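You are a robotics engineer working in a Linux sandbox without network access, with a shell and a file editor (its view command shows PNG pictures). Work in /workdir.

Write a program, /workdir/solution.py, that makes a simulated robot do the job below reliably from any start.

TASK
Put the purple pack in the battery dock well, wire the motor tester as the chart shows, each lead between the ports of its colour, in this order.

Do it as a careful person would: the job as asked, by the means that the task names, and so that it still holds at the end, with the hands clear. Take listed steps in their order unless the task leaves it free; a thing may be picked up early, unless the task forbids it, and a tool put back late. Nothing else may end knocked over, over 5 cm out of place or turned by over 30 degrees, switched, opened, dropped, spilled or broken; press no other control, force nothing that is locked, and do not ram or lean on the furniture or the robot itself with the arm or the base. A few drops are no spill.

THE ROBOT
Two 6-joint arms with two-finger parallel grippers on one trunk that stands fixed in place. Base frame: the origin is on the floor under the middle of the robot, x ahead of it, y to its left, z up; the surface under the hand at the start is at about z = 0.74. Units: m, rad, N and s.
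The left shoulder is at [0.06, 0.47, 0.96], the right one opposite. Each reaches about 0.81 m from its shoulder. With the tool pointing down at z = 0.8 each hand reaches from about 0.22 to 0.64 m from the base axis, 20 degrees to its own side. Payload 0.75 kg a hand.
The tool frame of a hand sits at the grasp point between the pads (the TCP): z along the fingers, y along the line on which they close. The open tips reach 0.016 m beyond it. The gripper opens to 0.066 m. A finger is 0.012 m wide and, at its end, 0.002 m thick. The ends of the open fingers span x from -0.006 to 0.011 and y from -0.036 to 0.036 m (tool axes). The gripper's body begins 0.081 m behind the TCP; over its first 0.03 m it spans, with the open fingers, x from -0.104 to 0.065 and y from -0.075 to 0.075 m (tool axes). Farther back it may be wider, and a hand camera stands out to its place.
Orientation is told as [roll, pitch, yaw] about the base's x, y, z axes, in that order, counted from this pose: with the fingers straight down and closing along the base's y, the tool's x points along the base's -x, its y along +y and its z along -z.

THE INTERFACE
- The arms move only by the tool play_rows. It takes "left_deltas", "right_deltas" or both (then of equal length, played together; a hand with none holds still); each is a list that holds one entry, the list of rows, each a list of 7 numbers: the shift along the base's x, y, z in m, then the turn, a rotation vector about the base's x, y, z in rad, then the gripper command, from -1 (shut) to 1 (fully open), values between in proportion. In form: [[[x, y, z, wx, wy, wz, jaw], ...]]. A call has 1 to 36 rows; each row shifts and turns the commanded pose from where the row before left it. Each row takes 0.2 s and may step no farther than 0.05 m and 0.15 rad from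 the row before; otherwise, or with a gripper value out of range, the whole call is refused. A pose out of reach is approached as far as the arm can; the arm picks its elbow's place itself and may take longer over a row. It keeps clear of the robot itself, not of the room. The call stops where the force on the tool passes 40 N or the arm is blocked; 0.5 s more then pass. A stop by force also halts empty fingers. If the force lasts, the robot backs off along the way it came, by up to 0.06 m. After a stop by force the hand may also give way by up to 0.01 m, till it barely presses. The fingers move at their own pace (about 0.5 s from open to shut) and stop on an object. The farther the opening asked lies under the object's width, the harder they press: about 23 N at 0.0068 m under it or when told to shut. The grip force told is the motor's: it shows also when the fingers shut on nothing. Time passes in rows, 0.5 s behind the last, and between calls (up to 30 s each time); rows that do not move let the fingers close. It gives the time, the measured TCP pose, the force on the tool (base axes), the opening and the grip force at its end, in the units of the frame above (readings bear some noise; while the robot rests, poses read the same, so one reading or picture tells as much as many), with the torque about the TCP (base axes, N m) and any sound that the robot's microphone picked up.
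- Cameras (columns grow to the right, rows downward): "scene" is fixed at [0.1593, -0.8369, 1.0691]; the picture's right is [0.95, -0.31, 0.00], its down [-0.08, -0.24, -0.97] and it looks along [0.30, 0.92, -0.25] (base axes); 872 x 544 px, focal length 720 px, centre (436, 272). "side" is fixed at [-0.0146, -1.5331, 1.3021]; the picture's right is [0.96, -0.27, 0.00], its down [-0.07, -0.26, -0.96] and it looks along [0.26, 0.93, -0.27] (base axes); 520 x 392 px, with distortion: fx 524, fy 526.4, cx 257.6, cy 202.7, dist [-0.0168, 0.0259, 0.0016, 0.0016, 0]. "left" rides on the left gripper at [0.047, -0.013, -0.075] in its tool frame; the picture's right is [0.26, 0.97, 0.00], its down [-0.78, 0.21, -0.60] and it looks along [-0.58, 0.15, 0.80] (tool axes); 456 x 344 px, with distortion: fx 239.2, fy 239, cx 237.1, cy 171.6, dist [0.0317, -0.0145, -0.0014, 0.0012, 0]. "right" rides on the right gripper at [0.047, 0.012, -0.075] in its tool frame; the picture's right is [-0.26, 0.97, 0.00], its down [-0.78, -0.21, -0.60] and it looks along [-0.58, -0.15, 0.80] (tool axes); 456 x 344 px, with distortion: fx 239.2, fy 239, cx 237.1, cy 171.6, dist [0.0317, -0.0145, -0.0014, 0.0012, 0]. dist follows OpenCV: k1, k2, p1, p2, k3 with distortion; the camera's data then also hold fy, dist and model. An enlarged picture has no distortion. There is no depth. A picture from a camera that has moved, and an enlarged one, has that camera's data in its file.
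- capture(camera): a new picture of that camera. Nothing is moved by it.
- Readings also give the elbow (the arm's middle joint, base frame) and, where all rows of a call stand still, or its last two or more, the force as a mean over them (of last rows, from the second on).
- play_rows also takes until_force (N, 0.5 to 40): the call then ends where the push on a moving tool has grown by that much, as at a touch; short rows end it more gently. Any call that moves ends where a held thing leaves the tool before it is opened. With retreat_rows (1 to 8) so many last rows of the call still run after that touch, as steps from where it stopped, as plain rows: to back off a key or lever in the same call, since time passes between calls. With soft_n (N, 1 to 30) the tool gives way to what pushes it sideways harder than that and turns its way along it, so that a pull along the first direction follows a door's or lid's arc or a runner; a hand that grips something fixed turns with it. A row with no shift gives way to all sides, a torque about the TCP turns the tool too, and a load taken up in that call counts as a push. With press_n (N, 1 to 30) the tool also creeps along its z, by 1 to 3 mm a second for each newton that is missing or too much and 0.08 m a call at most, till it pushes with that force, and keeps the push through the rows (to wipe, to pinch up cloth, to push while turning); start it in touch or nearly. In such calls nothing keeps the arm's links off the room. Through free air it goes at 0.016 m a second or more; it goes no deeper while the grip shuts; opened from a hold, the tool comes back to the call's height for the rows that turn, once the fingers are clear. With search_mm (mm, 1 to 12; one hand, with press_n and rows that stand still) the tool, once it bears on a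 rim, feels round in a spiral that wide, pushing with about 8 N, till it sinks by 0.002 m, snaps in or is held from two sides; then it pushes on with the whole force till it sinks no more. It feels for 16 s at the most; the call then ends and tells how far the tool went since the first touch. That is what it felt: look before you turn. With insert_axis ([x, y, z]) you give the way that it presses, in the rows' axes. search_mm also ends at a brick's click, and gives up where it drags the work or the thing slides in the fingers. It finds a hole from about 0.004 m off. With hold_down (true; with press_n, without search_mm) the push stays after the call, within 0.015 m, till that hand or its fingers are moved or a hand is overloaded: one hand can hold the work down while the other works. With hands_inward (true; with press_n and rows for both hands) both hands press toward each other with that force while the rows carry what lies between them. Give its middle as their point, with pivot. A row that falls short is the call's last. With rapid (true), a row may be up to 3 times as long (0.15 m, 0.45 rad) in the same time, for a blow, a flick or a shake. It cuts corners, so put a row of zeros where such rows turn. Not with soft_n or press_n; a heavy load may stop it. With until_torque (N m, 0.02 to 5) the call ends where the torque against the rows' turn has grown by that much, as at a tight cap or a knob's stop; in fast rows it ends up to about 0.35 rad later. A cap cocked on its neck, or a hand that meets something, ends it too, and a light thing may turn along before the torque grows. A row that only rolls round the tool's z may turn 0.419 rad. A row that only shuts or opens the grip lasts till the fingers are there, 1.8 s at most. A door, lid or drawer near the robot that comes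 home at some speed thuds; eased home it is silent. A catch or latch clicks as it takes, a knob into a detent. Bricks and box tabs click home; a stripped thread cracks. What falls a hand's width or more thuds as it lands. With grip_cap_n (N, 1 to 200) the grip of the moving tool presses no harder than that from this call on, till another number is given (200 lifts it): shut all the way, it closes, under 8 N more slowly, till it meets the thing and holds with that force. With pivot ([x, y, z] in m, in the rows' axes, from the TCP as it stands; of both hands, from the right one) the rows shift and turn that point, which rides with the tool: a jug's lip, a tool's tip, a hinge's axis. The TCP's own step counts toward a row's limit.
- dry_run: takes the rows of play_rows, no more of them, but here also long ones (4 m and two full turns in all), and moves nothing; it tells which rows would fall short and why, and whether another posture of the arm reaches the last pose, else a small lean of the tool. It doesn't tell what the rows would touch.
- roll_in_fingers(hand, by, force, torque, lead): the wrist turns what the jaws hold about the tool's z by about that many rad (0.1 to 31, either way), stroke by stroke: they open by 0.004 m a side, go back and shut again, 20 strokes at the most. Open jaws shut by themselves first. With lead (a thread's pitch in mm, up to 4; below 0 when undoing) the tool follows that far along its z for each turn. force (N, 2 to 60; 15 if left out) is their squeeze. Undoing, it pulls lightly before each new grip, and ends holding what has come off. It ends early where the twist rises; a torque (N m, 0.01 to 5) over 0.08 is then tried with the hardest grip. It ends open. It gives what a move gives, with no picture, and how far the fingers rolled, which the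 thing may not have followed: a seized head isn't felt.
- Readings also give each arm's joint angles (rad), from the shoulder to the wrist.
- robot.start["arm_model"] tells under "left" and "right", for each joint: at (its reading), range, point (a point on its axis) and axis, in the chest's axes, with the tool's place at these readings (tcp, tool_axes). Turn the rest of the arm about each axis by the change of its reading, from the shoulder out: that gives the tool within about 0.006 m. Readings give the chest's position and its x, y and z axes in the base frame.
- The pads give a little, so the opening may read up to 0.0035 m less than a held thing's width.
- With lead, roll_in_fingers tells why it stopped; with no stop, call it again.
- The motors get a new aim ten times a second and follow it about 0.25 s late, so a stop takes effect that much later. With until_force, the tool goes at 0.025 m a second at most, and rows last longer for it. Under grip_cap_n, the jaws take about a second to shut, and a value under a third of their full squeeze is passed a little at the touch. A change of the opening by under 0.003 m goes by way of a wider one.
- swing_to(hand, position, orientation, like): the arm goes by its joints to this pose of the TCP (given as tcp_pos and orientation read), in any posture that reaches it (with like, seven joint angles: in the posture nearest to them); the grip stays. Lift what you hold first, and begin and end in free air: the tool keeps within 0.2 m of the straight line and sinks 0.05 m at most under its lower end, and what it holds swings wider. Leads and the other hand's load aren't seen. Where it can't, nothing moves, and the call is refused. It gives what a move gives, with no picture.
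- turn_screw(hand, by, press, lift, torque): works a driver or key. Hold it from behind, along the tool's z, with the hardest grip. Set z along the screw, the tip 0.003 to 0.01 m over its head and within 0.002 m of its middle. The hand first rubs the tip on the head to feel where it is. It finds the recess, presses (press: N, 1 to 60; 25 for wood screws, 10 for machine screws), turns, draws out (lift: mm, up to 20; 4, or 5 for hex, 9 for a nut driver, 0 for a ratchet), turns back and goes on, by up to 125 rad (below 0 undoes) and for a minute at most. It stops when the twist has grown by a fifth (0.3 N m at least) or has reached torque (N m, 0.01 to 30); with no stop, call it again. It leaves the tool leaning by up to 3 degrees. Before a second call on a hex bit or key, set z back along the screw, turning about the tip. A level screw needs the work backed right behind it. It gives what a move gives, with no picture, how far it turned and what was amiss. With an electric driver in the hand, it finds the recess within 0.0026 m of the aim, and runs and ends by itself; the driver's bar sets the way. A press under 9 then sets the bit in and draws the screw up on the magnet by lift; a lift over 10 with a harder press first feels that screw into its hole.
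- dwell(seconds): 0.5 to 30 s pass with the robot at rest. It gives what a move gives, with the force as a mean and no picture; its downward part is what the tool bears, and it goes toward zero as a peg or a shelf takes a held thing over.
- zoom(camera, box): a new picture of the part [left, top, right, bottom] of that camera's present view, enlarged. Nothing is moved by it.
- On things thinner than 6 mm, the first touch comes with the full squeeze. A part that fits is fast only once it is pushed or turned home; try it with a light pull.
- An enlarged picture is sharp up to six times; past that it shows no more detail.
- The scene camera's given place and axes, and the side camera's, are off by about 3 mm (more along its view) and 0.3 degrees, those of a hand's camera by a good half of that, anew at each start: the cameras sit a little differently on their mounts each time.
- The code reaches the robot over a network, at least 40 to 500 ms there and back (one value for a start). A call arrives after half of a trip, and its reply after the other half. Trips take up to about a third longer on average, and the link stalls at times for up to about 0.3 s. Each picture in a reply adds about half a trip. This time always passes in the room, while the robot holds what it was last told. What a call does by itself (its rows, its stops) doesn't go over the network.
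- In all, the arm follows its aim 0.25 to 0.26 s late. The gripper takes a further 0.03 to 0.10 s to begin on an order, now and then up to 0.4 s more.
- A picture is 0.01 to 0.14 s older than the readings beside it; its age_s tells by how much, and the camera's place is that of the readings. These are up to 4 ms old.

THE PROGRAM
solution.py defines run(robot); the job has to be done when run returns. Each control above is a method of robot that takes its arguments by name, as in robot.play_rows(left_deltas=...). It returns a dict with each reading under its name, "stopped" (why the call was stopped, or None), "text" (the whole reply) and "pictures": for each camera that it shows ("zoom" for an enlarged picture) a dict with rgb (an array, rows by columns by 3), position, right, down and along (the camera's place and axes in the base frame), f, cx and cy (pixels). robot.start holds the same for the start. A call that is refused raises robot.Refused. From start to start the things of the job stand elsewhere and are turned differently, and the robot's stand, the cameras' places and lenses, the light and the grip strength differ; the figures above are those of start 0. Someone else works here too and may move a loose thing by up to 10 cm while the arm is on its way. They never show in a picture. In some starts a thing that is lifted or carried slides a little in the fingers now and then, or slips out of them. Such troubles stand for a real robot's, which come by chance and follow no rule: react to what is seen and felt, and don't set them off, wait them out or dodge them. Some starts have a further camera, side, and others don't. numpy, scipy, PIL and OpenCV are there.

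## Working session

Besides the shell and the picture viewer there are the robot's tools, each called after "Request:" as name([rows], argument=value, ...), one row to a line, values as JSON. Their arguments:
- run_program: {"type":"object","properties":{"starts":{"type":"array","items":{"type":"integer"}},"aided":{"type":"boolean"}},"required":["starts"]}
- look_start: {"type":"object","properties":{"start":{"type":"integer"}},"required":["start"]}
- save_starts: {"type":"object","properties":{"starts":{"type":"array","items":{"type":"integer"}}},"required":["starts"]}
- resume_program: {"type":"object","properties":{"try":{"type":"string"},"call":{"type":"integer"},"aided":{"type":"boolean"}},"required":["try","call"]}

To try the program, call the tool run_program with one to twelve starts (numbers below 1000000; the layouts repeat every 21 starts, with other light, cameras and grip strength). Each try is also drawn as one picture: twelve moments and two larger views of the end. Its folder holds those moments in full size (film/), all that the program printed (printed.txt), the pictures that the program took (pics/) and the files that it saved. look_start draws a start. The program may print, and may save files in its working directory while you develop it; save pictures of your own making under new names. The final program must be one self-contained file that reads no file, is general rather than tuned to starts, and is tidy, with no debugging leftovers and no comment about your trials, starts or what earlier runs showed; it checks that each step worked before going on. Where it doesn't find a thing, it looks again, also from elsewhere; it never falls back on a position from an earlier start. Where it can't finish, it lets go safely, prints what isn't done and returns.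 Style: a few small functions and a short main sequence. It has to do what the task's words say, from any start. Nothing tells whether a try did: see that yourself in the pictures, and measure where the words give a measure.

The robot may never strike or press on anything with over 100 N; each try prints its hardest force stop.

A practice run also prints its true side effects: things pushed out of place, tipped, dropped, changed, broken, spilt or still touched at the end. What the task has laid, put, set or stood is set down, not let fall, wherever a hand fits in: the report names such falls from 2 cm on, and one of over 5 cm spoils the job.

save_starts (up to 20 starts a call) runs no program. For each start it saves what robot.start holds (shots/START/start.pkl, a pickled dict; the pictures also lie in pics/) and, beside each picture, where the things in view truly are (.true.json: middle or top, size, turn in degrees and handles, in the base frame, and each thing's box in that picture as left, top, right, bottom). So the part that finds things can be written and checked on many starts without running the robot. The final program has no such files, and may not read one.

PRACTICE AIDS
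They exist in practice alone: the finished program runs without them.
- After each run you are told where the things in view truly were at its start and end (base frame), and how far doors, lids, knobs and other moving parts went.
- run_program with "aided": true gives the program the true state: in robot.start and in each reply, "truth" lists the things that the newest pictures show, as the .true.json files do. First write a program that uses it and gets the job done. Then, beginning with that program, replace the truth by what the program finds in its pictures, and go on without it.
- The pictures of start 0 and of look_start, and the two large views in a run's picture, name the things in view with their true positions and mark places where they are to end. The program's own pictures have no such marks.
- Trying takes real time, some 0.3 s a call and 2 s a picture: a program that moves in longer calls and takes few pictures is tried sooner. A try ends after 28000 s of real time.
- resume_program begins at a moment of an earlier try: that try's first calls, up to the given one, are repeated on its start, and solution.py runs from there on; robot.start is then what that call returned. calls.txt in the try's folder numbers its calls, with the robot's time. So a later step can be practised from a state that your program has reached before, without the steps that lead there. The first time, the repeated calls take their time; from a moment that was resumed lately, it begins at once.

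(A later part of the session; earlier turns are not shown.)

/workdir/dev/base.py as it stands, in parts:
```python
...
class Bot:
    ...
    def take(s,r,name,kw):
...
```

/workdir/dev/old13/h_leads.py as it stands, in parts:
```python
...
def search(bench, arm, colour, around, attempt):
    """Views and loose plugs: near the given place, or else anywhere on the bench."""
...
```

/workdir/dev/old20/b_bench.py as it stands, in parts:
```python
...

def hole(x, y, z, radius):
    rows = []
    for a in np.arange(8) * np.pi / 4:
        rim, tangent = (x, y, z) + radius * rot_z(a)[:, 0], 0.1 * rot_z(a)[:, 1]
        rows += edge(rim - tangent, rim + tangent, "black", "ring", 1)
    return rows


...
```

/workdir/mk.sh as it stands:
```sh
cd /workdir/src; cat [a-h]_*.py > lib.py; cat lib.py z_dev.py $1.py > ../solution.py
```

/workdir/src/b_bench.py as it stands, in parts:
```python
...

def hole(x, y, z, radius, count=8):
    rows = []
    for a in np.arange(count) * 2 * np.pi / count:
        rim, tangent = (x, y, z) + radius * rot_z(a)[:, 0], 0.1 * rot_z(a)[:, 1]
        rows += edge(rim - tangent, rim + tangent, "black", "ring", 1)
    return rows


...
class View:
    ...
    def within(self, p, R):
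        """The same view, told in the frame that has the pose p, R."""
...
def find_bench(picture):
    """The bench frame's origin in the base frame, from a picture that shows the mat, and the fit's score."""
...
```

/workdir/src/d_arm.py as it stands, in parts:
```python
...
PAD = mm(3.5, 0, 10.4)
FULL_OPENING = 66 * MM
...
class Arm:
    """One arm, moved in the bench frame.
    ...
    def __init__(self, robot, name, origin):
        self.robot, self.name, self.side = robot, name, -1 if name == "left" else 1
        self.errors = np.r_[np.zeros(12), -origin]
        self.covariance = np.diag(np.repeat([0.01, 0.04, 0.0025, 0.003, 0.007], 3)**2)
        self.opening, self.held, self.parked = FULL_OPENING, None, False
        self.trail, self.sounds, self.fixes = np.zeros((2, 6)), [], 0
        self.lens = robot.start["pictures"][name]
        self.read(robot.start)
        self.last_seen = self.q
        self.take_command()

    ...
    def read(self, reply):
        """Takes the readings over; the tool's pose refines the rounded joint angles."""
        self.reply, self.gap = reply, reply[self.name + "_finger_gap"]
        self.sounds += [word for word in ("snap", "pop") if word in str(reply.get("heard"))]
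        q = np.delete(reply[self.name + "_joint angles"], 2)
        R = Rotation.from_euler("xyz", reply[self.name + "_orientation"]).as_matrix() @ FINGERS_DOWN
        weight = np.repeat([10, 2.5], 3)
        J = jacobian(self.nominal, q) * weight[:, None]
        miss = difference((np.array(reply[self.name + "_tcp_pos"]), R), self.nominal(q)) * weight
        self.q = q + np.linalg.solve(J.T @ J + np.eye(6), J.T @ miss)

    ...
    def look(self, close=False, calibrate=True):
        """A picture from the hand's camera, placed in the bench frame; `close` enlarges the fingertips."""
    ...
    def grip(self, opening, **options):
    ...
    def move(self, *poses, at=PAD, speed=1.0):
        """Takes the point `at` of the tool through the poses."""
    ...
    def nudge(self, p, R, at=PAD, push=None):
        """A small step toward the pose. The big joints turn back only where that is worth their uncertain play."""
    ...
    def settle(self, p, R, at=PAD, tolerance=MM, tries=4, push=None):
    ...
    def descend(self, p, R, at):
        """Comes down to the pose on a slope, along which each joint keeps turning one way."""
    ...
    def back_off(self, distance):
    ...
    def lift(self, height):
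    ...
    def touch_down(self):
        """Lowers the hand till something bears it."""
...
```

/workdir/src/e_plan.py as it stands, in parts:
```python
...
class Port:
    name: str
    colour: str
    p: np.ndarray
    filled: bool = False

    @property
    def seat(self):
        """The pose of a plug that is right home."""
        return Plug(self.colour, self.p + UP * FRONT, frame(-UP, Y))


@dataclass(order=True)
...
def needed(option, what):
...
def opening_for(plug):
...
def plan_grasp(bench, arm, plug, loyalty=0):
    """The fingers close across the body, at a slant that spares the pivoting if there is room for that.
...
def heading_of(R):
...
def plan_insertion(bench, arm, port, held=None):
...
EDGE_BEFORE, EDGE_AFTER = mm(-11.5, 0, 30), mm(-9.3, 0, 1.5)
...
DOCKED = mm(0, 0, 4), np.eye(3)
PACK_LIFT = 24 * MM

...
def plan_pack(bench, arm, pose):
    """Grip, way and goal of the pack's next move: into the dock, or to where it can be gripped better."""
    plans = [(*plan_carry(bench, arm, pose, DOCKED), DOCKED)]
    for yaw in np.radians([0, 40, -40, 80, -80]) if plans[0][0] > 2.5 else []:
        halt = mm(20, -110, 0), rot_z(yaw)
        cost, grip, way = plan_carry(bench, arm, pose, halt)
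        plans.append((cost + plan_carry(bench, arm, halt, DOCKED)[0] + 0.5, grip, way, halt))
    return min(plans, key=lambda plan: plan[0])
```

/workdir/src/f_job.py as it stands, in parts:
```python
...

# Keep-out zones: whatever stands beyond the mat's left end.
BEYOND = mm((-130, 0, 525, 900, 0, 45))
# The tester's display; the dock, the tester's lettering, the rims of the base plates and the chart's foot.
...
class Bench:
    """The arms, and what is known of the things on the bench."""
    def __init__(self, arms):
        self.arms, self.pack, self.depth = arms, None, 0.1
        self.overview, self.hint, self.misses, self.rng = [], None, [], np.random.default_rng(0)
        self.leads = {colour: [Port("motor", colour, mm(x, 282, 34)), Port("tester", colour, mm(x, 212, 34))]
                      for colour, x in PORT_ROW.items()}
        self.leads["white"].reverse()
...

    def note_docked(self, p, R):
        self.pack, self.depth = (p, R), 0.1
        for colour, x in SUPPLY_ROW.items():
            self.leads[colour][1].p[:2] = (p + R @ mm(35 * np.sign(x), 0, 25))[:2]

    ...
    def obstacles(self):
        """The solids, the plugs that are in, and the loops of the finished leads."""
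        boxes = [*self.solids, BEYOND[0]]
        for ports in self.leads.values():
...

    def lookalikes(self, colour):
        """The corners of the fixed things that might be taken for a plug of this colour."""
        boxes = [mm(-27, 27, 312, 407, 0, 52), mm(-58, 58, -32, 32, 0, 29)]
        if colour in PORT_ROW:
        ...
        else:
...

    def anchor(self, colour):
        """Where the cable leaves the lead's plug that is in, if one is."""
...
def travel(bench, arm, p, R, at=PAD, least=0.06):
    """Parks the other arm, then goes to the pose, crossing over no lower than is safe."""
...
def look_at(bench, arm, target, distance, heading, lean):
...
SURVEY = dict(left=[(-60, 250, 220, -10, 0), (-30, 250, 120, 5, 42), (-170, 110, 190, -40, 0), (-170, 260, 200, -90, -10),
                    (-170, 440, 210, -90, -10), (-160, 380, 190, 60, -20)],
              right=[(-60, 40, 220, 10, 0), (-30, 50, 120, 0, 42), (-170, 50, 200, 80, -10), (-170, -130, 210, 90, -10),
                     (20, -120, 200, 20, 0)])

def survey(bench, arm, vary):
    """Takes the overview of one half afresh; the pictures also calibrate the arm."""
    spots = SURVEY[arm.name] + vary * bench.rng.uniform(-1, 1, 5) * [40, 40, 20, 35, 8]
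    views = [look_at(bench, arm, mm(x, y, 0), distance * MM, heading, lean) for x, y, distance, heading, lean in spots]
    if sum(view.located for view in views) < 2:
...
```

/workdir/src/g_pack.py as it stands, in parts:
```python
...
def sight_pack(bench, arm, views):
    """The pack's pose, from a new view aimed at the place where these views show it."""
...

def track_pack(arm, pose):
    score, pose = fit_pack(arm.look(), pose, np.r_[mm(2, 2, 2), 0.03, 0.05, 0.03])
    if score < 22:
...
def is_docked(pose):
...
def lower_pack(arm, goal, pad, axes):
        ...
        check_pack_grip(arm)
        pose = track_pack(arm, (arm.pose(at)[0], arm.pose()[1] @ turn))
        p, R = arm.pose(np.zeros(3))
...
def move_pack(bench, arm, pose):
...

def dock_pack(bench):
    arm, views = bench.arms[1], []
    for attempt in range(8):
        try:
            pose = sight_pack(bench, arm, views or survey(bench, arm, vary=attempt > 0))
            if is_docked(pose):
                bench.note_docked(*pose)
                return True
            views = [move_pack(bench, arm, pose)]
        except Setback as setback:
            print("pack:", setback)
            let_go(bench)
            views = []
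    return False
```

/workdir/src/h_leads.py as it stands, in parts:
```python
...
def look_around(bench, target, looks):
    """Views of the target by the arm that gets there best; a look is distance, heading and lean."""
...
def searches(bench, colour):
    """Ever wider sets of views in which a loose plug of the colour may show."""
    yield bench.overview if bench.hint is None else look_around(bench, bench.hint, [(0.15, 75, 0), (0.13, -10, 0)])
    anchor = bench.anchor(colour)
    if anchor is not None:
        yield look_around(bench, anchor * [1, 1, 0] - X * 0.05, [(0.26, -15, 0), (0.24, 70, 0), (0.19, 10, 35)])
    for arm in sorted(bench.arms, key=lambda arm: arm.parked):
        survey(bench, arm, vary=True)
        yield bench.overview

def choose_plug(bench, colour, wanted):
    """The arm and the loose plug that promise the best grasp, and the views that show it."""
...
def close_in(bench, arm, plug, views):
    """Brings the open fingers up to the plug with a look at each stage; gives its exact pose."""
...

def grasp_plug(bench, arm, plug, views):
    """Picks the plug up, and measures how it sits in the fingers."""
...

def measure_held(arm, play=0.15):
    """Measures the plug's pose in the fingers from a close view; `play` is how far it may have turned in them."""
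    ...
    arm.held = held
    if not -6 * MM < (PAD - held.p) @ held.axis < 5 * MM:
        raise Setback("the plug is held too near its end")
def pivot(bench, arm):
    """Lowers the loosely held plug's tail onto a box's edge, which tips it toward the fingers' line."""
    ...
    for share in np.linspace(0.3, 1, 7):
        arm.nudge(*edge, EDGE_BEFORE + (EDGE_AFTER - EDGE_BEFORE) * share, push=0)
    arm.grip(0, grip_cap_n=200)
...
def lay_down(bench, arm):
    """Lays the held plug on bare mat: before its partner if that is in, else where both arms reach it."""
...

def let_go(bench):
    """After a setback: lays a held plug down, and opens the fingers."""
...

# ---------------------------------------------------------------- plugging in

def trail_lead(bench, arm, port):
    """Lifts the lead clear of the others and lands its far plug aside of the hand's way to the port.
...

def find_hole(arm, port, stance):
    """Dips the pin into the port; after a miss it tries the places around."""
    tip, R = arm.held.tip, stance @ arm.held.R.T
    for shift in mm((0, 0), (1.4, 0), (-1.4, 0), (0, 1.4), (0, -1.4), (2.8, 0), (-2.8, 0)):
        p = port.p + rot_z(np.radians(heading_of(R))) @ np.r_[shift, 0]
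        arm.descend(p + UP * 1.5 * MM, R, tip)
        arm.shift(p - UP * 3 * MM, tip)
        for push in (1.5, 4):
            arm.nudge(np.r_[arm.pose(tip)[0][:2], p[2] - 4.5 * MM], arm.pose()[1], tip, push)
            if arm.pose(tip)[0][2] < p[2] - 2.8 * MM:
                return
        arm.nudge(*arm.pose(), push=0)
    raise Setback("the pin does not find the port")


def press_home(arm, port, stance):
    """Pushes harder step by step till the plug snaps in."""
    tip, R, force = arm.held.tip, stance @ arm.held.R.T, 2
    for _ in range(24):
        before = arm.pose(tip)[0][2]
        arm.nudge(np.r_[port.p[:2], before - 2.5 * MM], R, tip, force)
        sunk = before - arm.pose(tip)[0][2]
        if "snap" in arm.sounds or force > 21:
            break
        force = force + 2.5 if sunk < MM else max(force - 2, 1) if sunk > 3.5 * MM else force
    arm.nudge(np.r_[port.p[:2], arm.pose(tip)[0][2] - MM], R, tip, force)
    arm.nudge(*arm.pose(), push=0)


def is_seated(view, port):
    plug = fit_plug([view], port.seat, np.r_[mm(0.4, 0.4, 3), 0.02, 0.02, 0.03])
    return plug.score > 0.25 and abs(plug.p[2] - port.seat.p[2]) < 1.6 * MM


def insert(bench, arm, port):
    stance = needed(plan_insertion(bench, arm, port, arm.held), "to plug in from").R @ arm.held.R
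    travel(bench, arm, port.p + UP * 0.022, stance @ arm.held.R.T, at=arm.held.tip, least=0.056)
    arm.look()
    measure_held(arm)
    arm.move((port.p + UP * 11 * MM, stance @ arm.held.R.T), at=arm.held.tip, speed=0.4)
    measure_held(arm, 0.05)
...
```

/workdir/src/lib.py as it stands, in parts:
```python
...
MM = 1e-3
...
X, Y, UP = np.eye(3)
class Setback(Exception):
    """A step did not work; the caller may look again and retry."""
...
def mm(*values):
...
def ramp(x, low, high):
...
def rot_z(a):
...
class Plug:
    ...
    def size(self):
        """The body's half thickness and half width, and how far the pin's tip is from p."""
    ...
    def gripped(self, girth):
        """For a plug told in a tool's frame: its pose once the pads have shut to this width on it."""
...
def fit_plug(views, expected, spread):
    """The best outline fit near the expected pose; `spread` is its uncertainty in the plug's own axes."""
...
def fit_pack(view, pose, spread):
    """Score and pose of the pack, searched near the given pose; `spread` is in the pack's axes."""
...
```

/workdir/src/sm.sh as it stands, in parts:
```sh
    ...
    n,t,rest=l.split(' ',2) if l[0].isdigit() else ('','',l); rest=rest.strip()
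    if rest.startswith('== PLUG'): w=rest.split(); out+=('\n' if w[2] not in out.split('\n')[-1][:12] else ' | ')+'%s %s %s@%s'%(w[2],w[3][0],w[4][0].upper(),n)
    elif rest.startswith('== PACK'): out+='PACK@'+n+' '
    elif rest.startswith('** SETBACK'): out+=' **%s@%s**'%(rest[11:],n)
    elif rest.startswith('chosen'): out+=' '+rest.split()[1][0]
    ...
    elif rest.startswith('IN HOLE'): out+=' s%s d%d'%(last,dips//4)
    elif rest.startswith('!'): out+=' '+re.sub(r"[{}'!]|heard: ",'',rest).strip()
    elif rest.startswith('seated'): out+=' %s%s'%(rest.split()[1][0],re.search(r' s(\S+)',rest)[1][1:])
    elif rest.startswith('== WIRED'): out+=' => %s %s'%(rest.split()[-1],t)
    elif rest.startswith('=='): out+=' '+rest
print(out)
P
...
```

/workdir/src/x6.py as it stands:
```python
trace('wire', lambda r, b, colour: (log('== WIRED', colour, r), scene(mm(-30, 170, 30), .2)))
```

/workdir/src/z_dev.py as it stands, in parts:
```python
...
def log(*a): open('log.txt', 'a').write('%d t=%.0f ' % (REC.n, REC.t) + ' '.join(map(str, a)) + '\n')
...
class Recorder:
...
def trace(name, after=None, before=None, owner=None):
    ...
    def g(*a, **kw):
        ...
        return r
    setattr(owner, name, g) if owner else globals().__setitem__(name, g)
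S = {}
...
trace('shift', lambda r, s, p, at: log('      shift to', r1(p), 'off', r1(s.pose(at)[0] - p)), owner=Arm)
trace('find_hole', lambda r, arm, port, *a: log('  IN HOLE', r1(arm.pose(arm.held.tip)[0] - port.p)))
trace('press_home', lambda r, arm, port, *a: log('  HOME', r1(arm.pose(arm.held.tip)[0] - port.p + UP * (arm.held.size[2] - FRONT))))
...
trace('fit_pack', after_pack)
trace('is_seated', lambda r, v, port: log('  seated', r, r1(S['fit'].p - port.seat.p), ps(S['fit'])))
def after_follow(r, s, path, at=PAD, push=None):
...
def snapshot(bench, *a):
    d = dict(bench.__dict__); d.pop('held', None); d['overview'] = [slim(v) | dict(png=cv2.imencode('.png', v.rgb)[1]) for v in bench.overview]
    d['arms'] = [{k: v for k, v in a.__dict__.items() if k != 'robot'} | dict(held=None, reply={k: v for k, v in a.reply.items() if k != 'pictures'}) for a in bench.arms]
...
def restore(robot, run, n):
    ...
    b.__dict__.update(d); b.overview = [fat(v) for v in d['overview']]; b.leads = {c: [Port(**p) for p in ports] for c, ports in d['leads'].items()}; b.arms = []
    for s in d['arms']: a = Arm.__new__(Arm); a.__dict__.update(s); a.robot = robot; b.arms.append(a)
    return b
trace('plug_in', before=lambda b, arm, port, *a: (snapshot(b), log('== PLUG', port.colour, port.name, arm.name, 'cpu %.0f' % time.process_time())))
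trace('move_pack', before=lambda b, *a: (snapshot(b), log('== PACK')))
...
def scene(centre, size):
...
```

```bash
cd /workdir/src; python3 - <<'E'
def sub(f, a, b, n=1):
    s = open(f).read(); assert s.count(a) >= 1, (f, a); open(f, 'w').write(s.replace(a, b) if n == 0 else s.replace(a, b, n))
sub('b_bench.py', '''def hole(x, y, z, radius, count=8):
    rows = []
    for a in np.arange(count) * 2 * np.pi / count:''', '''def hole(x, y, z, radius):
    rows = []
    for a in np.arange(8) * np.pi / 4:''')
sub('d_arm.py', "self.trail, self.sounds, self.fixes = np.zeros((2, 6)), [], 0", "self.trail, self.heard, self.fixes = np.zeros((2, 6)), set(), 0")
sub('d_arm.py', '''self.sounds += [word for word in ("snap", "pop") if word in str(reply.get("heard"))]''', '''self.heard |= {word for word in ("snap", "pop") if word in str(reply.get("heard"))}''')
sub('f_job.py', '''BEYOND = mm((-130, 0, 525, 900, 0, 45))''', '''BEYOND = mm(-130, 0, 525, 900, 0, 45)''')
sub('f_job.py', '# Keep-out zones: whatever', '# A keep-out zone for whatever')
sub('f_job.py', "boxes = [*self.solids, BEYOND[0]]", "boxes = [*self.solids, BEYOND]")
sub('f_job.py', "boxes = [mm(-27, 27, 312, 407, 0, 52), mm(-58, 58, -32, 32, 0, 29)]", "boxes = [mm(-27, 27, 312, 407, 0, 52), mm(-58, 58, -32, 32, 0, 29), BEYOND]")
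sub('f_job.py', '''    @property
    def solids(self):''', '''    @property
    def ports(self):
        return [port for ports in self.leads.values() for port in ports]

    @property
    def solids(self):''')
sub('e_plan.py', '''        halt = mm(20, -110, 0), rot_z(yaw)''', '''        halt = BESIDE_DOCK, rot_z(yaw)''')
sub('e_plan.py', '''PACK_LIFT = 24 * MM''', '''BESIDE_DOCK = mm(20, -110, 0)
PACK_LIFT = 24 * MM''')
s = open('g_pack.py').read()
s = s[:s.index('def dock_pack')] + '''def dock_pack(bench):
    """Moves the pack till it is seen to lie in the dock."""
    arm = bench.arms[1]
    views = survey(bench, arm)
    for _ in range(4):
        pose = sight_pack(bench, arm, views)
        if is_docked(pose):
            bench.note_docked(*pose)
            return
        views = [move_pack(bench, arm, pose)]
    raise Setback("the pack does not come to lie in the dock")


def check_docked(bench, arm):
    """Measures the pack anew, as it has some play in the dock."""
    pose = fit_pack(look_at(bench, arm, mm(0, 0, 29), 0.11, 20 * arm.side, 10), bench.pack, PACK_SPREAD)
    if pose[0] < 22 or not is_docked(pose[1]):
        raise Setback("the pack is not seen in its dock")
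    bench.note_docked(*pose[1])


'''
s = s.replace('''    pose = fit_pack(look_at(bench, arm, mm(0, 0, 29), 0.11, 20 * arm.side, 10), bench.pack, PACK_SPREAD)
    if pose[0] < 22 or not is_docked(pose[1]):
        raise Setback("the pack is not seen in its dock")
    bench.note_docked(*pose[1])
''', '''    pose = track_pack(look_at(bench, arm, mm(0, 0, 29), 0.11, bench.rng.uniform(-20, 20), 10), bench.pack)
    if not is_docked(pose):
        raise Setback("the pack is not seen in its dock")
    bench.note_docked(*pose)
''')
s = s.replace('''def track_pack(arm, pose):
    score, pose = fit_pack(arm.look(), pose,''', '''def track_pack(view, pose):
    score, pose = fit_pack(view, pose,''').replace("track_pack(arm, pose)", "track_pack(arm.look(), pose)").replace("track_pack(arm, (arm", "track_pack(arm.look(), (arm")
open('g_pack.py', 'w').write(s)
sub('f_job.py', '''def survey(bench, arm, vary):
    """Takes the overview of one half afresh; the pictures also calibrate the arm."""
    spots = SURVEY[arm.name] + vary * bench.rng.uniform(-1, 1, 5) * [40, 40, 20, 35, 8]
''', '''def survey(bench, arm):
    """Takes the overview of one half, each time from other places; the pictures also calibrate the arm."""
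    spots = SURVEY[arm.name] + (arm.fixes > 0) * bench.rng.uniform(-1, 1, 5) * [40, 40, 20, 35, 8]
''')
s = open('h_leads.py').read()
s = s.replace("survey(bench, arm, vary=True)", "survey(bench, arm)")
a, b = s.index('def grasp_plug'), s.index('def measure_held')
s = s[:a] + '''def take(arm, plug, grasp):
    """Shuts the fingers on the plug from close by, lifts it and measures how it sits in them."""
    arm.move(*[(grasp.p - grasp.R[:, 2] * distance, grasp.R) for distance in mm(13, 6)], speed=0.5)
    arm.settle(grasp.p - grasp.R[:, 2] * 4 * MM, grasp.R, tolerance=2 * MM, tries=2)
    arm.nudge(grasp.p, grasp.R, push=0)
    arm.settle(grasp.p, grasp.R, tolerance=1.3 * MM, tries=2, push=0)
    if np.linalg.norm(arm.pose()[0] - grasp.p) > 4.5 * MM:
        raise Setback("something keeps the fingers from the plug")
    held = plug.within(*arm.pose(np.zeros(3)))
    arm.grip(0, grip_cap_n=200)
    if not 2 * held.size[0] - 3 * MM < arm.gap < 2 * held.size[1] + 0.2 * MM:
        raise Setback("the fingers have not shut on the plug alone")
    arm.held = held.gripped(arm.gap)
    arm.lift(0.035)
    measure_held(arm)


def grasp_plug(bench, arm, plug, views):
    bench.hint = plug.p
    bench.misses.append(plug.p)
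    plug = close_in(bench, arm, plug, views)
    if plug.score < 0.27:
        raise Setback("the plug's outline is unclear")
    take(arm, plug, needed(plan_grasp(bench, arm, plug, 4), "to grasp from"))


''' + s[b:]
s = s.replace("if not -6 * MM < (PAD - held.p) @ held.axis < 5 * MM:", "if not -7 * MM < (PAD - held.p) @ held.axis < 8 * MM:")
s = s.replace("EDGE_BEFORE + (EDGE_AFTER - EDGE_BEFORE) * share, push=0)", "EDGE_BEFORE + (EDGE_AFTER - EDGE_BEFORE) * share, push=2.5 * ramp(share, 0.5, 0.9))")
a, b = s.index('def let_go'), s.index('# ---------------------------------------------------------------- plugging in')
s = s[:a] + '''def let_go(bench, arm):
    """After a setback: sets down what the shut fingers hold, opens them and rises."""
    bench.hint = arm.pose()[0] * [1, 1, 0]
    with contextlib.suppress(Setback):
        if arm.held and arm.gap > MM:
            arm.lift(0.025)
            return lay_down(bench, arm)
        if arm.gap > 30 * MM:
            arm.lift(0.02)
            arm.move((BESIDE_DOCK + UP * arm.pose()[0][2], arm.pose()[1]), speed=0.5)
    arm.held = None
    with contextlib.suppress(Setback):
        if arm.gap > MM:
            arm.touch_down()
    with contextlib.suppress(Setback):
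        arm.grip(min(arm.gap + 0.018, FULL_OPENING), grip_cap_n=200)
        arm.lift(0.04)


''' + s[b:]
a = s.index('def find_hole')
s = s[:a] + '''def find_hole(arm, port, stance):
    """Dips the pin into the port, and after a miss at the places around it; tells whether it went in."""
    tip, R = arm.held.tip, stance @ arm.held.R.T
    for shift in mm((0, 0), (1.6, 0), (-1.6, 0), (0, 1.6), (0, -1.6), (3.2, 0), (-3.2, 0)):
        p = port.p + rot_z(np.radians(heading_of(R))) @ np.r_[shift, 0]
        arm.descend(p + UP * 1.5 * MM, R, tip)
        arm.shift(p - UP * 3 * MM, tip)
        for push in (1.5, 4):
            arm.nudge(np.r_[arm.pose(tip)[0][:2], p[2] - 4.5 * MM], arm.pose()[1], tip, push)
            if arm.pose(tip)[0][2] < p[2] - 2.8 * MM:
                return True
        arm.nudge(*arm.pose(), push=0)
    return False


def press_home(arm, port, stance):
    """Pushes harder step by step till the plug snaps in; tells whether it did."""
    tip, R, force = arm.held.tip, stance @ arm.held.R.T, 2
    for _ in range(24):
        before = arm.pose(tip)[0][2]
        arm.nudge(np.r_[port.p[:2], before - 2.5 * MM], R, tip, force)
        sunk = before - arm.pose(tip)[0][2]
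        if "snap" in arm.heard or force > 21:
            break
        force = force + 2.5 if sunk < MM else max(force - 2, 1) if sunk > 3.5 * MM else force
    arm.nudge(np.r_[port.p[:2], arm.pose(tip)[0][2] - MM], R, tip, force)
    arm.nudge(*arm.pose(), push=0)
    return "snap" in arm.heard


def insert(bench, arm, port):
    """Plugs the held plug in and lets go of it; if it does not snap home, it stays in the fingers."""
    stance = needed(plan_insertion(bench, arm, port, arm.held), "to plug in from").R @ arm.held.R
    travel(bench, arm, port.p + UP * 0.022, stance @ arm.held.R.T, at=arm.held.tip, least=0.056)
    arm.look()
    measure_held(arm)
    if needs_pivot(bench, arm, port, 65):
        return
    arm.move((port.p + UP * 11 * MM, stance @ arm.held.R.T), at=arm.held.tip, speed=0.4)
    measure_held(arm, 0.05)
    arm.heard.discard("snap")
    if find_hole(arm, port, stance) and press_home(arm, port, stance):
        port.filled, girth, arm.held = True, arm.held.girth, None
        arm.grip(girth + 7 * MM)
        arm.back_off(0.045)
    else:
        arm.lift(0.03)
        measure_held(arm, 0.25)


def pull_out(bench, arm, port):
    """Takes a plug out of its port again."""
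    port.filled = False
    grasp = plan_insertion(bench, arm, port)
    port.filled = True
    arm.opening = opening_for(port.seat)
    travel(bench, arm, needed(grasp, "to unplug from").p - grasp.R[:, 2] * 0.03, grasp.R, least=0.08)
    arm.look()
    take(arm, port.seat, grasp)
    port.filled = False
    arm.heard.discard("pop")


def is_seated(view, port):
    plug = fit_plug([view], port.seat, np.r_[mm(0.6, 0.6, 3), 0.02, 0.02, 0.03])
    return plug.score > 0.2 and abs(plug.p[2] - port.seat.p[2]) < 2.5 * MM


def inspect(bench):
    """Looks at the plugs that were put in; one that no view shows in its seat counts as loose."""
    for arm, y in zip(bench.arms, (0.247, 0.046)):
        doubtful = [port for port in bench.ports if port.filled and abs(port.p[1] - y) < 0.1]
        for heading, lean in ((0, 35), (40, 30), (-40, 30), (20, 45), (-20, 45)):
            if doubtful:
                look_at(bench, arm, np.mean([port.seat.p for port in doubtful], 0), 0.1, heading, lean)
                view = arm.look(close=True)
                doubtful = [port for port in doubtful if not is_seated(view, port)]
        for port in doubtful:
            port.filled = False
        arm.heard.discard("pop")


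# ---------------------------------------------------------------- wiring

def fetch(bench, arm, colour):
    """Gets a loose plug into the arm's fingers; one that only the other arm reaches is passed over."""
    for _ in range(4):
        taker, plug, views = choose_plug(bench, colour, arm)
        grasp_plug(bench, taker, plug, views)
        if taker is arm:
            return
        lay_down(bench, taker)
    raise Setback("the plug cannot be passed over")


def needs_pivot(bench, arm, port, limit):
    return arm.held.slant > limit or plan_insertion(bench, arm, port, arm.held).cost == np.inf


def plug_in(bench, arm, port):
    if port.name == "pack":
        check_docked(bench, arm)
    if arm.held is None:
        fetch(bench, arm, port.colour)
    for _ in range(3):
        for limit in (57, 65):
            if needs_pivot(bench, arm, port, limit):
                pivot(bench, arm)
        if not 33 < arm.held.slant < 65:
            raise Setback("the plug sits askew in the fingers")
        if bench.anchor(port.colour) is None:
            trail_lead(bench, arm, port)
        insert(bench, arm, port)
        if port.filled:
            bench.misses, bench.failures = [], 0
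            return
    raise Setback("the plug does not snap in")


def wire(bench, colour):
    """Puts in what is missing of one lead; if its loose end keeps escaping, it starts the lead over."""
    if any("pop" in arm.heard for arm in bench.arms):
        inspect(bench)
    first, second = ports = bench.leads[colour]
    arm = min(bench.arms, key=lambda arm: sum(plan_insertion(bench, arm, port).cost for port in ports if not port.filled))
    if bench.failures % 4 == 3 and first.filled and not second.filled:
        pull_out(bench, arm, first)
    for port in ports:
        if not port.filled:
            plug_in(bench, arm, port)
    bench.hint = None


def persist(bench, what, step, *arguments, tries=10):
    """Repeats the step till it ends without a setback; tells whether it did."""
    bench.failures = 0
    for _ in range(tries):
        try:
            step(bench, *arguments)
            return True
        except Setback as setback:
            print(f"{what}: {setback}")
            bench.failures += 1
            for arm in bench.arms:
                if arm.opening == 0:
                    let_go(bench, arm)
    return False


def start_up(robot):
    origin, _ = find_bench(robot.start["pictures"]["scene"])
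    return Bench([Arm(robot, name, origin) for name in ("left", "right")])


def run(robot):
    bench = start_up(robot)
    if persist(bench, "pack", dock_pack) and persist(bench, "overview", survey, bench.arms[0]):
        for _ in range(3):
            for colour in bench.leads:
                persist(bench, colour + " lead", wire, colour)
            persist(bench, "inspection", inspect)
            if all(port.filled for port in bench.ports):
                break
    for arm in bench.arms:
        persist(bench, "parking", park, arm)
    undone = ["the pack"] * (bench.pack is None) + [f"{port.colour} plug at the {port.name}" for port in bench.ports if not port.filled]
    print("Not done: " + ", ".join(undone) if undone else "The pack is docked and all leads are in.")
'''
open('h_leads.py', 'w').write(s)
sub('f_job.py', "self.overview, self.hint, self.misses, self.rng = [], None, [], np.random.default_rng(0)", "self.overview, self.rng = [], np.random.default_rng(0)\n        self.hint, self.misses, self.failures = None, [], 0")
E
sed -n '/^def trail_lead/,/^def find_hole/p' h_leads.py
```

```text
def trail_lead(bench, arm, port):
    """Lifts the lead clear of the others and lands its far plug aside of the hand's way to the port.

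    That is on the mat, or on the tester's top where the lead is too short to reach the mat.
    """
    if port.p[0] > 0.04:
        landing, side, lean = mm(-32, 128, 34), -1, 30
    else:
        landing, side, lean = np.array([-0.165, port.p[1] - 0.075 * arm.side, 0]), -arm.side, 0
    hang, R = landing + mm(-10, -48 * side, 205 - 0.7 * lean), tool(80 * side, lean)
    travel(bench, arm, hang + UP * 0.02, R, least=hang[2] + 0.02)
    inward = unit((port.p - landing) * [1, 1, 0])
    arm.move((hang, R), (landing + inward * 0.075 + UP * 0.115, tool(50 * side, 20 + lean / 2)), speed=0.5)
    bench.hint = np.r_[port.p[:2], landing[2]] - inward * 0.125


def find_hole(arm, port, stance):
```

```bash
cd /workdir/src; python3 - <<'E'
def sub(f, a, b, n=1):
    s = open(f).read(); assert s.count(a) >= 1, (f, a); open(f, 'w').write(s.replace(a, b) if n == 0 else s.replace(a, b, n))
s = open('h_leads.py').read()
a = s.index('def plug_in')
s = s[:a] + '''def plug_in(bench, arm, port):
    """Brings the held plug into the port."""
    for _ in range(3):
        for limit in (57, 65):
            if needs_pivot(bench, arm, port, limit):
                pivot(bench, arm)
        if not 33 < arm.held.slant < 65:
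            raise Setback("the plug sits askew in the fingers")
        if bench.anchor(port.colour) is None:
            trail_lead(bench, arm, port)
        else:
            bench.hint = None
        insert(bench, arm, port)
        if port.filled:
            return
    raise Setback("the plug does not snap in")


def wire_next(bench):
    """Puts the next missing plug in. If a lead's second plug keeps escaping, the lead is started over."""
    if any("pop" in arm.heard for arm in bench.arms):
        inspect(bench)
    port = bench.missing[0]
    ports = bench.leads[port.colour]
    if port.colour not in bench.workers:
        bench.workers[port.colour] = min(bench.arms, key=lambda arm: sum(plan_insertion(bench, arm, p).cost for p in ports))
    arm = bench.workers[port.colour]
    if bench.failures % 4 == 3 and ports[0].filled:
        port = ports[0]
        pull_out(bench, arm, port)
    else:
        if port.name == "pack":
            check_docked(bench, arm)
        fetch(bench, arm, port.colour)
    plug_in(bench, arm, port)


# ---------------------------------------------------------------- the main sequence

def persist(bench, step, *arguments):
    """Repeats the step till it ends without a setback; tells whether it did."""
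    bench.misses = []
    for bench.failures in range(10):
        try:
            step(bench, *arguments)
            return True
        except Setback as setback:
            print(f"Setback in {step.__name__}: {setback}")
            for arm in bench.arms:
                if arm.opening == 0:
                    let_go(bench, arm)
    return False


def start_up(robot):
    origin, _ = find_bench(robot.start["pictures"]["scene"])
    return Bench([Arm(robot, name, origin) for name in ("left", "right")])


def wire_all(bench):
    for _ in range(2 * len(bench.ports)):
        if not bench.missing or not persist(bench, wire_next):
            return
        if not bench.missing:
            persist(bench, inspect)


def run(robot):
    bench = start_up(robot)
    if persist(bench, dock_pack) and persist(bench, survey, bench.arms[0]):
        wire_all(bench)
    for arm in bench.arms:
        persist(bench, park, arm)
    if bench.pack is None:
        print("Not done: the pack is not in its dock.")
    for port in bench.missing:
        print(f"Not done: the {port.colour} lead is not in the {port.name}.")
'''
s = s.replace('''        for port in doubtful:
            port.filled = False
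''', '''        for port in doubtful:
            port.filled, bench.hint = False, None
''')
s = s.replace('''    yield bench.overview if bench.hint is None else look_around(bench, bench.hint, [(0.15, 75, 0), (0.13, -10, 0)])
    anchor = bench.anchor(colour)
    if anchor is not None:''', '''    anchor = bench.anchor(colour)
    if bench.hint is not None:
        yield look_around(bench, bench.hint, [(0.15, 75, 0), (0.13, -10, 0)])
    elif anchor is None:
        yield bench.overview
    if anchor is not None:''')
s = s.replace('''    hang, R = landing + mm(-10''', '''    landing = landing + (bench.failures > 2) * bench.rng.uniform(-1, 1, 3) * mm(15, 20, 0)
    hang, R = landing + mm(-10''')
open('h_leads.py', 'w').write(s)
sub('f_job.py', "self.hint, self.misses, self.failures = None, [], 0", "self.workers, self.hint, self.misses, self.failures = {}, None, [], 0")
sub('f_job.py', '''    @property
    def solids(self):''', '''    @property
    def missing(self):
        return [port for port in self.ports if not port.filled]

    @property
    def solids(self):''')
sub('f_job.py', "self.pack, self.depth = (p, R), 0.1\n", "self.pack, self.depth, self.hint = (p, R), 0.1, None\n") if False else None
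sub('g_pack.py', "            bench.note_docked(*pose)\n            return", "            bench.hint = None\n            return bench.note_docked(*pose)")
# dev tracing
sub('z_dev.py', "trace('plug_in', before=lambda b, arm, port, *a: (snapshot(b), log('== PLUG', port.colour, port.name, arm.name, 'cpu %.0f' % time.process_time())))",
 "trace('wire_next', before=lambda b: (snapshot(b), log('== PLUG', b.missing[0].colour, b.missing[0].name, 'cpu %.0f' % time.process_time())))\ntrace('inspect', before=lambda b: log('== INSPECT'))\ntrace('pull_out', before=lambda *a: log('== PULL'))")
sub('z_dev.py', "    setattr(owner, name, g) if owner", "    g.__name__ = name\n    setattr(owner, name, g) if owner")
sub('z_dev.py', "lambda r, arm, port, *a: log('  IN HOLE', r1", "lambda r, arm, port, *a: log('  IN HOLE' if r else '  MISSED', r1")
sub('z_dev.py', "log('  seated', r, r1", "log('  seated', r, port.colour, port.name, r1")
sub('sm.sh', """w=rest.split(); out+=('\\n' if w[2] not in out.split('\\n')[-1][:12] else ' | ')+'%s %s %s@%s'%(w[2],w[3][0],w[4][0].upper(),n)""", """w=rest.split(); out+=('\\n' if w[2] not in out.split('\\n')[-1][:12] else ' | ')+'%s %s@%s'%(w[2],w[3][0],n)""")
sub('sm.sh', """    elif rest.startswith('== WIRED')""", """    elif rest.startswith('MISSED'): out+=' MISSED'\n    elif rest.startswith('== WIRED')""")
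sub('sm.sh', """out+=' %s%s'%(rest.split()[1][0],re.search(r' s(\\S+)',rest)[1][1:])""", """out+=' %s%s'%('' if 'True' in rest else '!'+rest.split()[2][:3],re.search(r' s(-?\\d\\S+)',rest)[1][1:])""")
sub('sm.sh', """re.sub(r"[{}'!]|heard: ",'',rest).strip()""", """re.sub(r"[{}'!]|heard|: |snap",'',rest).strip()[:60]""")
sub('sm.sh', "print(out)", "print(out.replace('\\n',' || '), t)")
open('x6.py', 'w').write("trace('wire_all', lambda r, b: scene(mm(-30, 170, 30), .2))\n")
E
sh ../mk.sh x6; python3 -c "import ast;ast.parse(open('../solution.py').read())"; for f in ../runs/020*/log.txt; do grep -B1 "grip 0 gap" $f | grep "push 0.0" | sed 's/.*off \(\[[^]]*\]\).*/\1/' | python3 -c "
import sys,numpy as np
print(' '.join('%.1f'%np.linalg.norm(np.array(l.strip()[1:-1].split(),float)) for l in sys.stdin))"; done
```

```text
1.5 5.6 1.2 2.3 1.1 1.2 3.3 1.1 5.7 1.3 4.3 0.7 4.4 0.7 5.9 1.7 0.8 6.7 1.2 2.8 0.6 7.2 0.5 4.8
0.3 4.3 1.3 1.3 4.5 0.4 0.4 4.0 1.2 2.8 1.4 3.5 0.9 6.4 1.1 5.0 1.3 1.0 13.2 14.4 23.0 10.8 8.8 8.8 10.7
1.1 3.0 1.5 6.4 0.5 1.3 2.1 1.2 4.5 1.4 6.3 1.2 5.9 0.8 3.1 4.6 7.4 2.3 7.4 2.3 6.5 3.1 7.8
0.6 2.9 1.1 3.4 0.5 1.0 3.2 1.0 5.7 1.3 4.0 1.2 0.9 2.9 1.1 0.6 3.8 1.5 3.5 1.8 2.9
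```

```bash
cd /workdir/src; sed -i 's/grasp.p) > 4.5 \* MM/grasp.p) > 5.5 * MM/' h_leads.py; sh ../mk.sh x6
```

```text
(no output)
```

Request:
run_program(starts=[2,0], aided=true)

```text
start 2: the program crashed; ended at 161 s after 101 calls; force stops 0; side effects: none; picture: runs/023_start2/film.png
truly, at the start (base frame, m): purple pack middle [0.511, -0.237, 0.752], turned -167.0 degrees; battery dock well top [0.542, -0.102, 0.744], turned -90.0 degrees; blue lead middle [0.451, 0.217, 0.743]; blue plug middle [0.445, 0.334, 0.746], turned 1.0 degrees; blue plug middle [0.451, 0.101, 0.746], turned -179.0 degrees; yellow lead middle [0.42, -0.078, 0.743]; yellow plug middle [0.413, 0.038, 0.746], turned 2.0 degrees; yellow plug middle [0.421, -0.195, 0.746], turned -178.0 degrees; orange lead middle [0.385, 0.26, 0.743]; orange plug middle [0.376, 0.376, 0.746], turned 3.0 degrees; orange plug middle [0.388, 0.144, 0.746], turned -177.0 degrees; white lead middle [0.365, -0.098, 0.743]; white plug middle [0.35, 0.015, 0.744], turned 6.0 degrees; white plug middle [0.374, -0.212, 0.744], turned -174.0 degrees; red lead middle [0.343, 0.312, 0.743]; red plug middle [0.338, 0.426, 0.746], turned 1.0 degrees
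truly, at the end (base frame, m): purple pack middle [0.541, -0.103, 0.756], turned -90.0 degrees; battery dock well top [0.542, -0.102, 0.744], turned -90.0 degrees; blue lead middle [0.451, 0.217, 0.743]; blue plug middle [0.445, 0.334, 0.746], turned 1.0 degrees; blue plug middle [0.451, 0.101, 0.746], turned -179.0 degrees; yellow lead middle [0.421, -0.078, 0.743]; yellow plug middle [0.413, 0.038, 0.746], turned 2.0 degrees; yellow plug middle [0.421, -0.194, 0.746], turned -179.0 degrees; orange lead middle [0.385, 0.26, 0.743]; orange plug middle [0.376, 0.376, 0.746], turned 3.0 degrees; orange plug middle [0.388, 0.144, 0.746], turned -177.0 degrees; white lead middle [0.586, 0.059, 0.801]; white plug middle [0.59, 0.111, 0.787], turned 92.0 degrees; white plug middle [0.505, 0.022, 0.778], turned 94.0 degrees; red lead middle [0.343, 0.312, 0.743]; red plug middle [0.338, 0.426, 0.746], turned 1.0 degrees
Traceback (most recent call last):
  File "solution.py", line 1806, in run
    _run(Recorder(robot))
    ~~~~^^^^^^^^^^^^^^^^^
  File "solution.py", line 1688, in run
    wire_all(bench)
    ~~~~~~~~^^^^^^^
  File "solution.py", line 1728, in g
    r = f(*a, **kw)
  File "solution.py", line 1679, in wire_all
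    if not bench.missing or not persist(bench, wire_next):
                                ~~~~~~~^^^^^^^^^^^^^^^^^^
  File "solution.py", line 1662, in persist
    step(bench, *arguments)
    ~~~~^^^^^^^^^^^^^^^^^^^
  File "solution.py", line 1727, in g
    if before: before(*a, **kw)
               ~~~~~~^^^^^^^^^^
  File "solution.py", line 1794, in <lambda>
    trace('wire_next', before=lambda b: (snapshot(b), log('== PLUG', b.missing[0].colour, b.missing[0].name, 'cpu %.0f' % time.process_time())))
                                         ~~~~~~~~^^^
  File "solution.py", line 1788, in snapshot
    pickle.dump(d, open('snap_%d.pkl' % REC.n, 'wb'))
    ~~~~~~~~~~~^^^^^^^^^^^^^^^^^^^^^^^^^^^^^^^^^^^^^^
_pickle.PicklingError: Can't pickle <class '<run_path>.Arm'>: import of module '<run_path>' failed

start 0: the program crashed; ended at 154 s after 100 calls; force stops 0; side effects: none; picture: runs/023_start0/film.png
truly, at the start (base frame, m): purple pack middle [0.51, -0.28, 0.752], turned 152.0 degrees; battery dock well top [0.542, -0.152, 0.744], turned -90.0 degrees; blue lead middle [0.432, 0.115, 0.743]; blue plug middle [0.402, 0.228, 0.746], turned 13.0 degrees; blue plug middle [0.456, 0.001, 0.746], turned -166.0 degrees; yellow lead middle [0.445, -0.235, 0.743]; yellow plug middle [0.468, -0.121, 0.746], turned -13.0 degrees; yellow plug middle [0.415, -0.348, 0.746], turned 167.0 degrees; orange lead middle [0.442, 0.239, 0.743]; orange plug middle [0.436, 0.355, 0.746], turned 1.0 degrees; orange plug middle [0.446, 0.122, 0.746], turned -175.0 degrees; white lead middle [0.388, -0.059, 0.743]; white plug middle [0.381, 0.055, 0.744], turned 2.0 degrees; white plug middle [0.389, -0.173, 0.744], turned -178.0 degrees; red lead middle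 [0.298, 0.144, 0.743]; red plug middle [0.288, 0.258, 0.746], turned 3.0 degrees
truly, at the end (base frame, m): purple pack middle [0.541, -0.152, 0.756], turned -90.0 degrees; battery dock well top [0.542, -0.152, 0.744], turned -90.0 degrees; blue lead middle [0.43, 0.115, 0.743]; blue plug middle [0.402, 0.228, 0.746], turned 13.0 degrees; blue plug middle [0.455, 0.001, 0.746], turned -162.0 degrees; yellow lead middle [0.445, -0.235, 0.743]; yellow plug middle [0.468, -0.121, 0.746], turned -13.0 degrees; yellow plug middle [0.415, -0.348, 0.746], turned 167.0 degrees; orange lead middle [0.442, 0.239, 0.743]; orange plug middle [0.436, 0.355, 0.746], turned 1.0 degrees; orange plug middle [0.446, 0.122, 0.746], turned -175.0 degrees; white lead middle [0.587, 0.011, 0.8]; white plug middle [0.59, 0.061, 0.787], turned 91.0 degrees; white plug middle [0.506, -0.024, 0.778], turned 94.0 degrees; red lead middle [0.298, 0.144, 0.743]; red plug middle [0.288, 0.258, 0.746], turned 3.0 degrees
Traceback (most recent call last):
  File "solution.py", line 1806, in run
    _run(Recorder(robot))
    ~~~~^^^^^^^^^^^^^^^^^
  File "solution.py", line 1688, in run
    wire_all(bench)
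    ~~~~~~~~^^^^^^^
  File "solution.py", line 1728, in g
    r = f(*a, **kw)
  File "solution.py", line 1679, in wire_all
    if not bench.missing or not persist(bench, wire_next):
                                ~~~~~~~^^^^^^^^^^^^^^^^^^
  File "solution.py", line 1662, in persist
    step(bench, *arguments)
    ~~~~^^^^^^^^^^^^^^^^^^^
  File "solution.py", line 1727, in g
    if before: before(*a, **kw)
               ~~~~~~^^^^^^^^^^
  File "solution.py", line 1794, in <lambda>
    trace('wire_next', before=lambda b: (snapshot(b), log('== PLUG', b.missing[0].colour, b.missing[0].name, 'cpu %.0f' % time.process_time())))
                                         ~~~~~~~~^^^
  File "solution.py", line 1788, in snapshot
    pickle.dump(d, open('snap_%d.pkl' % REC.n, 'wb'))
    ~~~~~~~~~~~^^^^^^^^^^^^^^^^^^^^^^^^^^^^^^^^^^^^^^
_pickle.PicklingError: Can't pickle <class '<run_path>.Arm'>: import of module '<run_path>' failed
```

```bash
cd /workdir/src; python3 - <<'E'
def sub(f, a, b, n=1):
    s = open(f).read(); assert s.count(a) >= 1, (f, a); open(f, 'w').write(s.replace(a, b) if n == 0 else s.replace(a, b, n))
sub('z_dev.py', "d.pop('held', None); ", "d['workers'] = {c: bench.arms.index(a) for c, a in bench.workers.items()}; ")
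sub('z_dev.py', "b.arms.append(a)\n    return b", "b.arms.append(a)\n    b.workers = {c: b.arms[i] for c, i in d['workers'].items()}\n    return b")
E
sh ../mk.sh x6
```

```text
(no output)
```

Request:
run_program(starts=[2,0], aided=true)

```text
start 2: the program ran to its end; ended at 1009 s after 691 calls; force stops 0; side effects: none; picture: runs/024_start2/film.png
truly, at the start (base frame, m): purple pack middle [0.511, -0.237, 0.752], turned -167.0 degrees; battery dock well top [0.542, -0.102, 0.744], turned -90.0 degrees; blue lead middle [0.451, 0.217, 0.743]; blue plug middle [0.445, 0.334, 0.746], turned 1.0 degrees; blue plug middle [0.451, 0.101, 0.746], turned -179.0 degrees; yellow lead middle [0.42, -0.078, 0.743]; yellow plug middle [0.413, 0.038, 0.746], turned 2.0 degrees; yellow plug middle [0.421, -0.195, 0.746], turned -178.0 degrees; orange lead middle [0.385, 0.26, 0.743]; orange plug middle [0.376, 0.376, 0.746], turned 3.0 degrees; orange plug middle [0.388, 0.144, 0.746], turned -177.0 degrees; white lead middle [0.365, -0.098, 0.743]; white plug middle [0.35, 0.015, 0.744], turned 6.0 degrees; white plug middle [0.374, -0.212, 0.744], turned -174.0 degrees; red lead middle [0.343, 0.312, 0.743]; red plug middle [0.338, 0.426, 0.746], turned 1.0 degrees
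truly, at the end (base frame, m): purple pack middle [0.541, -0.103, 0.756], turned -90.0 degrees; battery dock well top [0.542, -0.102, 0.744], turned -90.0 degrees; blue lead middle [0.494, 0.165, 0.808]; blue plug middle [0.494, 0.18, 0.784], turned 91.0 degrees; blue plug middle [0.494, 0.11, 0.784], turned -89.0 degrees; yellow lead middle [0.526, 0.16, 0.808]; yellow plug middle [0.526, 0.18, 0.784], turned 92.0 degrees; yellow plug middle [0.526, 0.11, 0.784], turned -89.0 degrees; orange lead middle [0.561, 0.165, 0.818]; orange plug middle [0.558, 0.18, 0.784], turned 92.0 degrees; orange plug middle [0.558, 0.11, 0.785], turned 2.0 degrees; white lead middle [0.587, 0.125, 0.819]; white plug middle [0.59, 0.11, 0.786], turned 90.0 degrees; white plug middle [0.589, 0.181, 0.787], turned 91.0 degrees; red lead middle [0.586, -0.054, 0.834]; red plug middle [0.56, -0.01, 0.786], turned 89.0 degrees
Setback in wire_next: stopped in row 7 (left hand): the held thing left the tool; the commanded pose is now the measured one
Setback in wire_next: the fingers have not shut on the plug alone

start 0: the program ran to its end; ended at 1053 s after 759 calls; force stops 0; side effects: none; picture: runs/024_start0/film.png
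truly, at the start (base frame, m): purple pack middle [0.51, -0.28, 0.752], turned 152.0 degrees; battery dock well top [0.542, -0.152, 0.744], turned -90.0 degrees; blue lead middle [0.432, 0.115, 0.743]; blue plug middle [0.402, 0.228, 0.746], turned 13.0 degrees; blue plug middle [0.456, 0.001, 0.746], turned -166.0 degrees; yellow lead middle [0.445, -0.235, 0.743]; yellow plug middle [0.468, -0.121, 0.746], turned -13.0 degrees; yellow plug middle [0.415, -0.348, 0.746], turned 167.0 degrees; orange lead middle [0.442, 0.239, 0.743]; orange plug middle [0.436, 0.355, 0.746], turned 1.0 degrees; orange plug middle [0.446, 0.122, 0.746], turned -175.0 degrees; white lead middle [0.388, -0.059, 0.743]; white plug middle [0.381, 0.055, 0.744], turned 2.0 degrees; white plug middle [0.389, -0.173, 0.744], turned -178.0 degrees; red lead middle [0.298, 0.144, 0.743]; red plug middle [0.288, 0.258, 0.746], turned 3.0 degrees
truly, at the end (base frame, m): purple pack middle [0.541, -0.152, 0.756], turned -90.0 degrees; battery dock well top [0.542, -0.152, 0.744], turned -90.0 degrees; blue lead middle [0.494, 0.118, 0.816]; blue plug middle [0.494, 0.13, 0.784], turned 92.0 degrees; blue plug middle [0.494, 0.06, 0.784], turned -44.0 degrees; yellow lead middle [0.527, 0.111, 0.81]; yellow plug middle [0.526, 0.13, 0.784], turned 91.0 degrees; yellow plug middle [0.526, 0.06, 0.784], turned -133.0 degrees; orange lead middle [0.56, 0.117, 0.822]; orange plug middle [0.558, 0.13, 0.784], turned 94.0 degrees; orange plug middle [0.558, 0.061, 0.784], turned 46.0 degrees; white lead middle [0.583, 0.075, 0.818]; white plug middle [0.59, 0.061, 0.787], turned 90.0 degrees; white plug middle [0.589, 0.131, 0.786], turned 90.0 degrees; red lead middle [0.582, -0.094, 0.815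]; red plug middle [0.575, -0.153, 0.781], turned -45.0 degrees
Setback in wire_next: the plug's outline is unclear
Setback in wire_next: no pose to plug in from
```

```bash
cd /workdir/src; sh sm.sh 024; cat ../runs/024*/printed.txt
```

```text
-- 024_start0
PACK@15  || white t@54 lp s54 d1  | white m@106 r-lay l **the plug's outline is unclear@134** | white m@134 lpp **no pose to plug in from@180**-lay | white m@185 l s56 d1  || orange m@221 l s54 d2  | orange t@268 lp s49 d1  || yellow m@319 r-lay lp s56 d1  | yellow t@391 lp s60 d1  || blue m@440 lp s58 d1  | blue t@492 lp s58 d3  || red t@561 rp s53 d1  | red p@613 rp s51 d1  || black t@666 r s59 d1  | black p@700 rp s55 d1  == INSPECT .23 .25 .56 .28 .50 .36 .55 .39 .33 .47 .57 .52 t=1048
-- 024_start2
PACK@15  || white t@53 lp stoppedstopped in row 7 (left hand)the held thing left the t **stopped in row 7 (left hand): the held thing left the tool; the commanded pose is now the measured one@67** | white t@69 l **the fingers have not shut on the plug alone@81** | white t@83 lp s45 d1  | white m@136 lp s56 d2  || orange m@193 l s55 d1  | orange t@231 lp s55 d1  || yellow m@283 lp s55 d1  | yellow t@334 lp s55 d1  || blue m@385 lp s61 d1  | blue t@436 lp s55 d1  || red t@490 l-lay r s52 d1  | red p@544 rp s51 d1  || black t@593 r s54 d1  | black p@626 rp s59 d1  == INSPECT !whi.14 !whi.13 .51 .29 .49 .38 .53 .34 .24 !whi.20 .27 .40 .45 .55 .48 t=1003
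Setback in wire_next: the plug's outline is unclear
Setback in wire_next: no pose to plug in from
Setback in wire_next: stopped in row 7 (left hand): the held thing left the tool; the commanded pose is now the measured one
Setback in wire_next: the fingers have not shut on the plug alone
```

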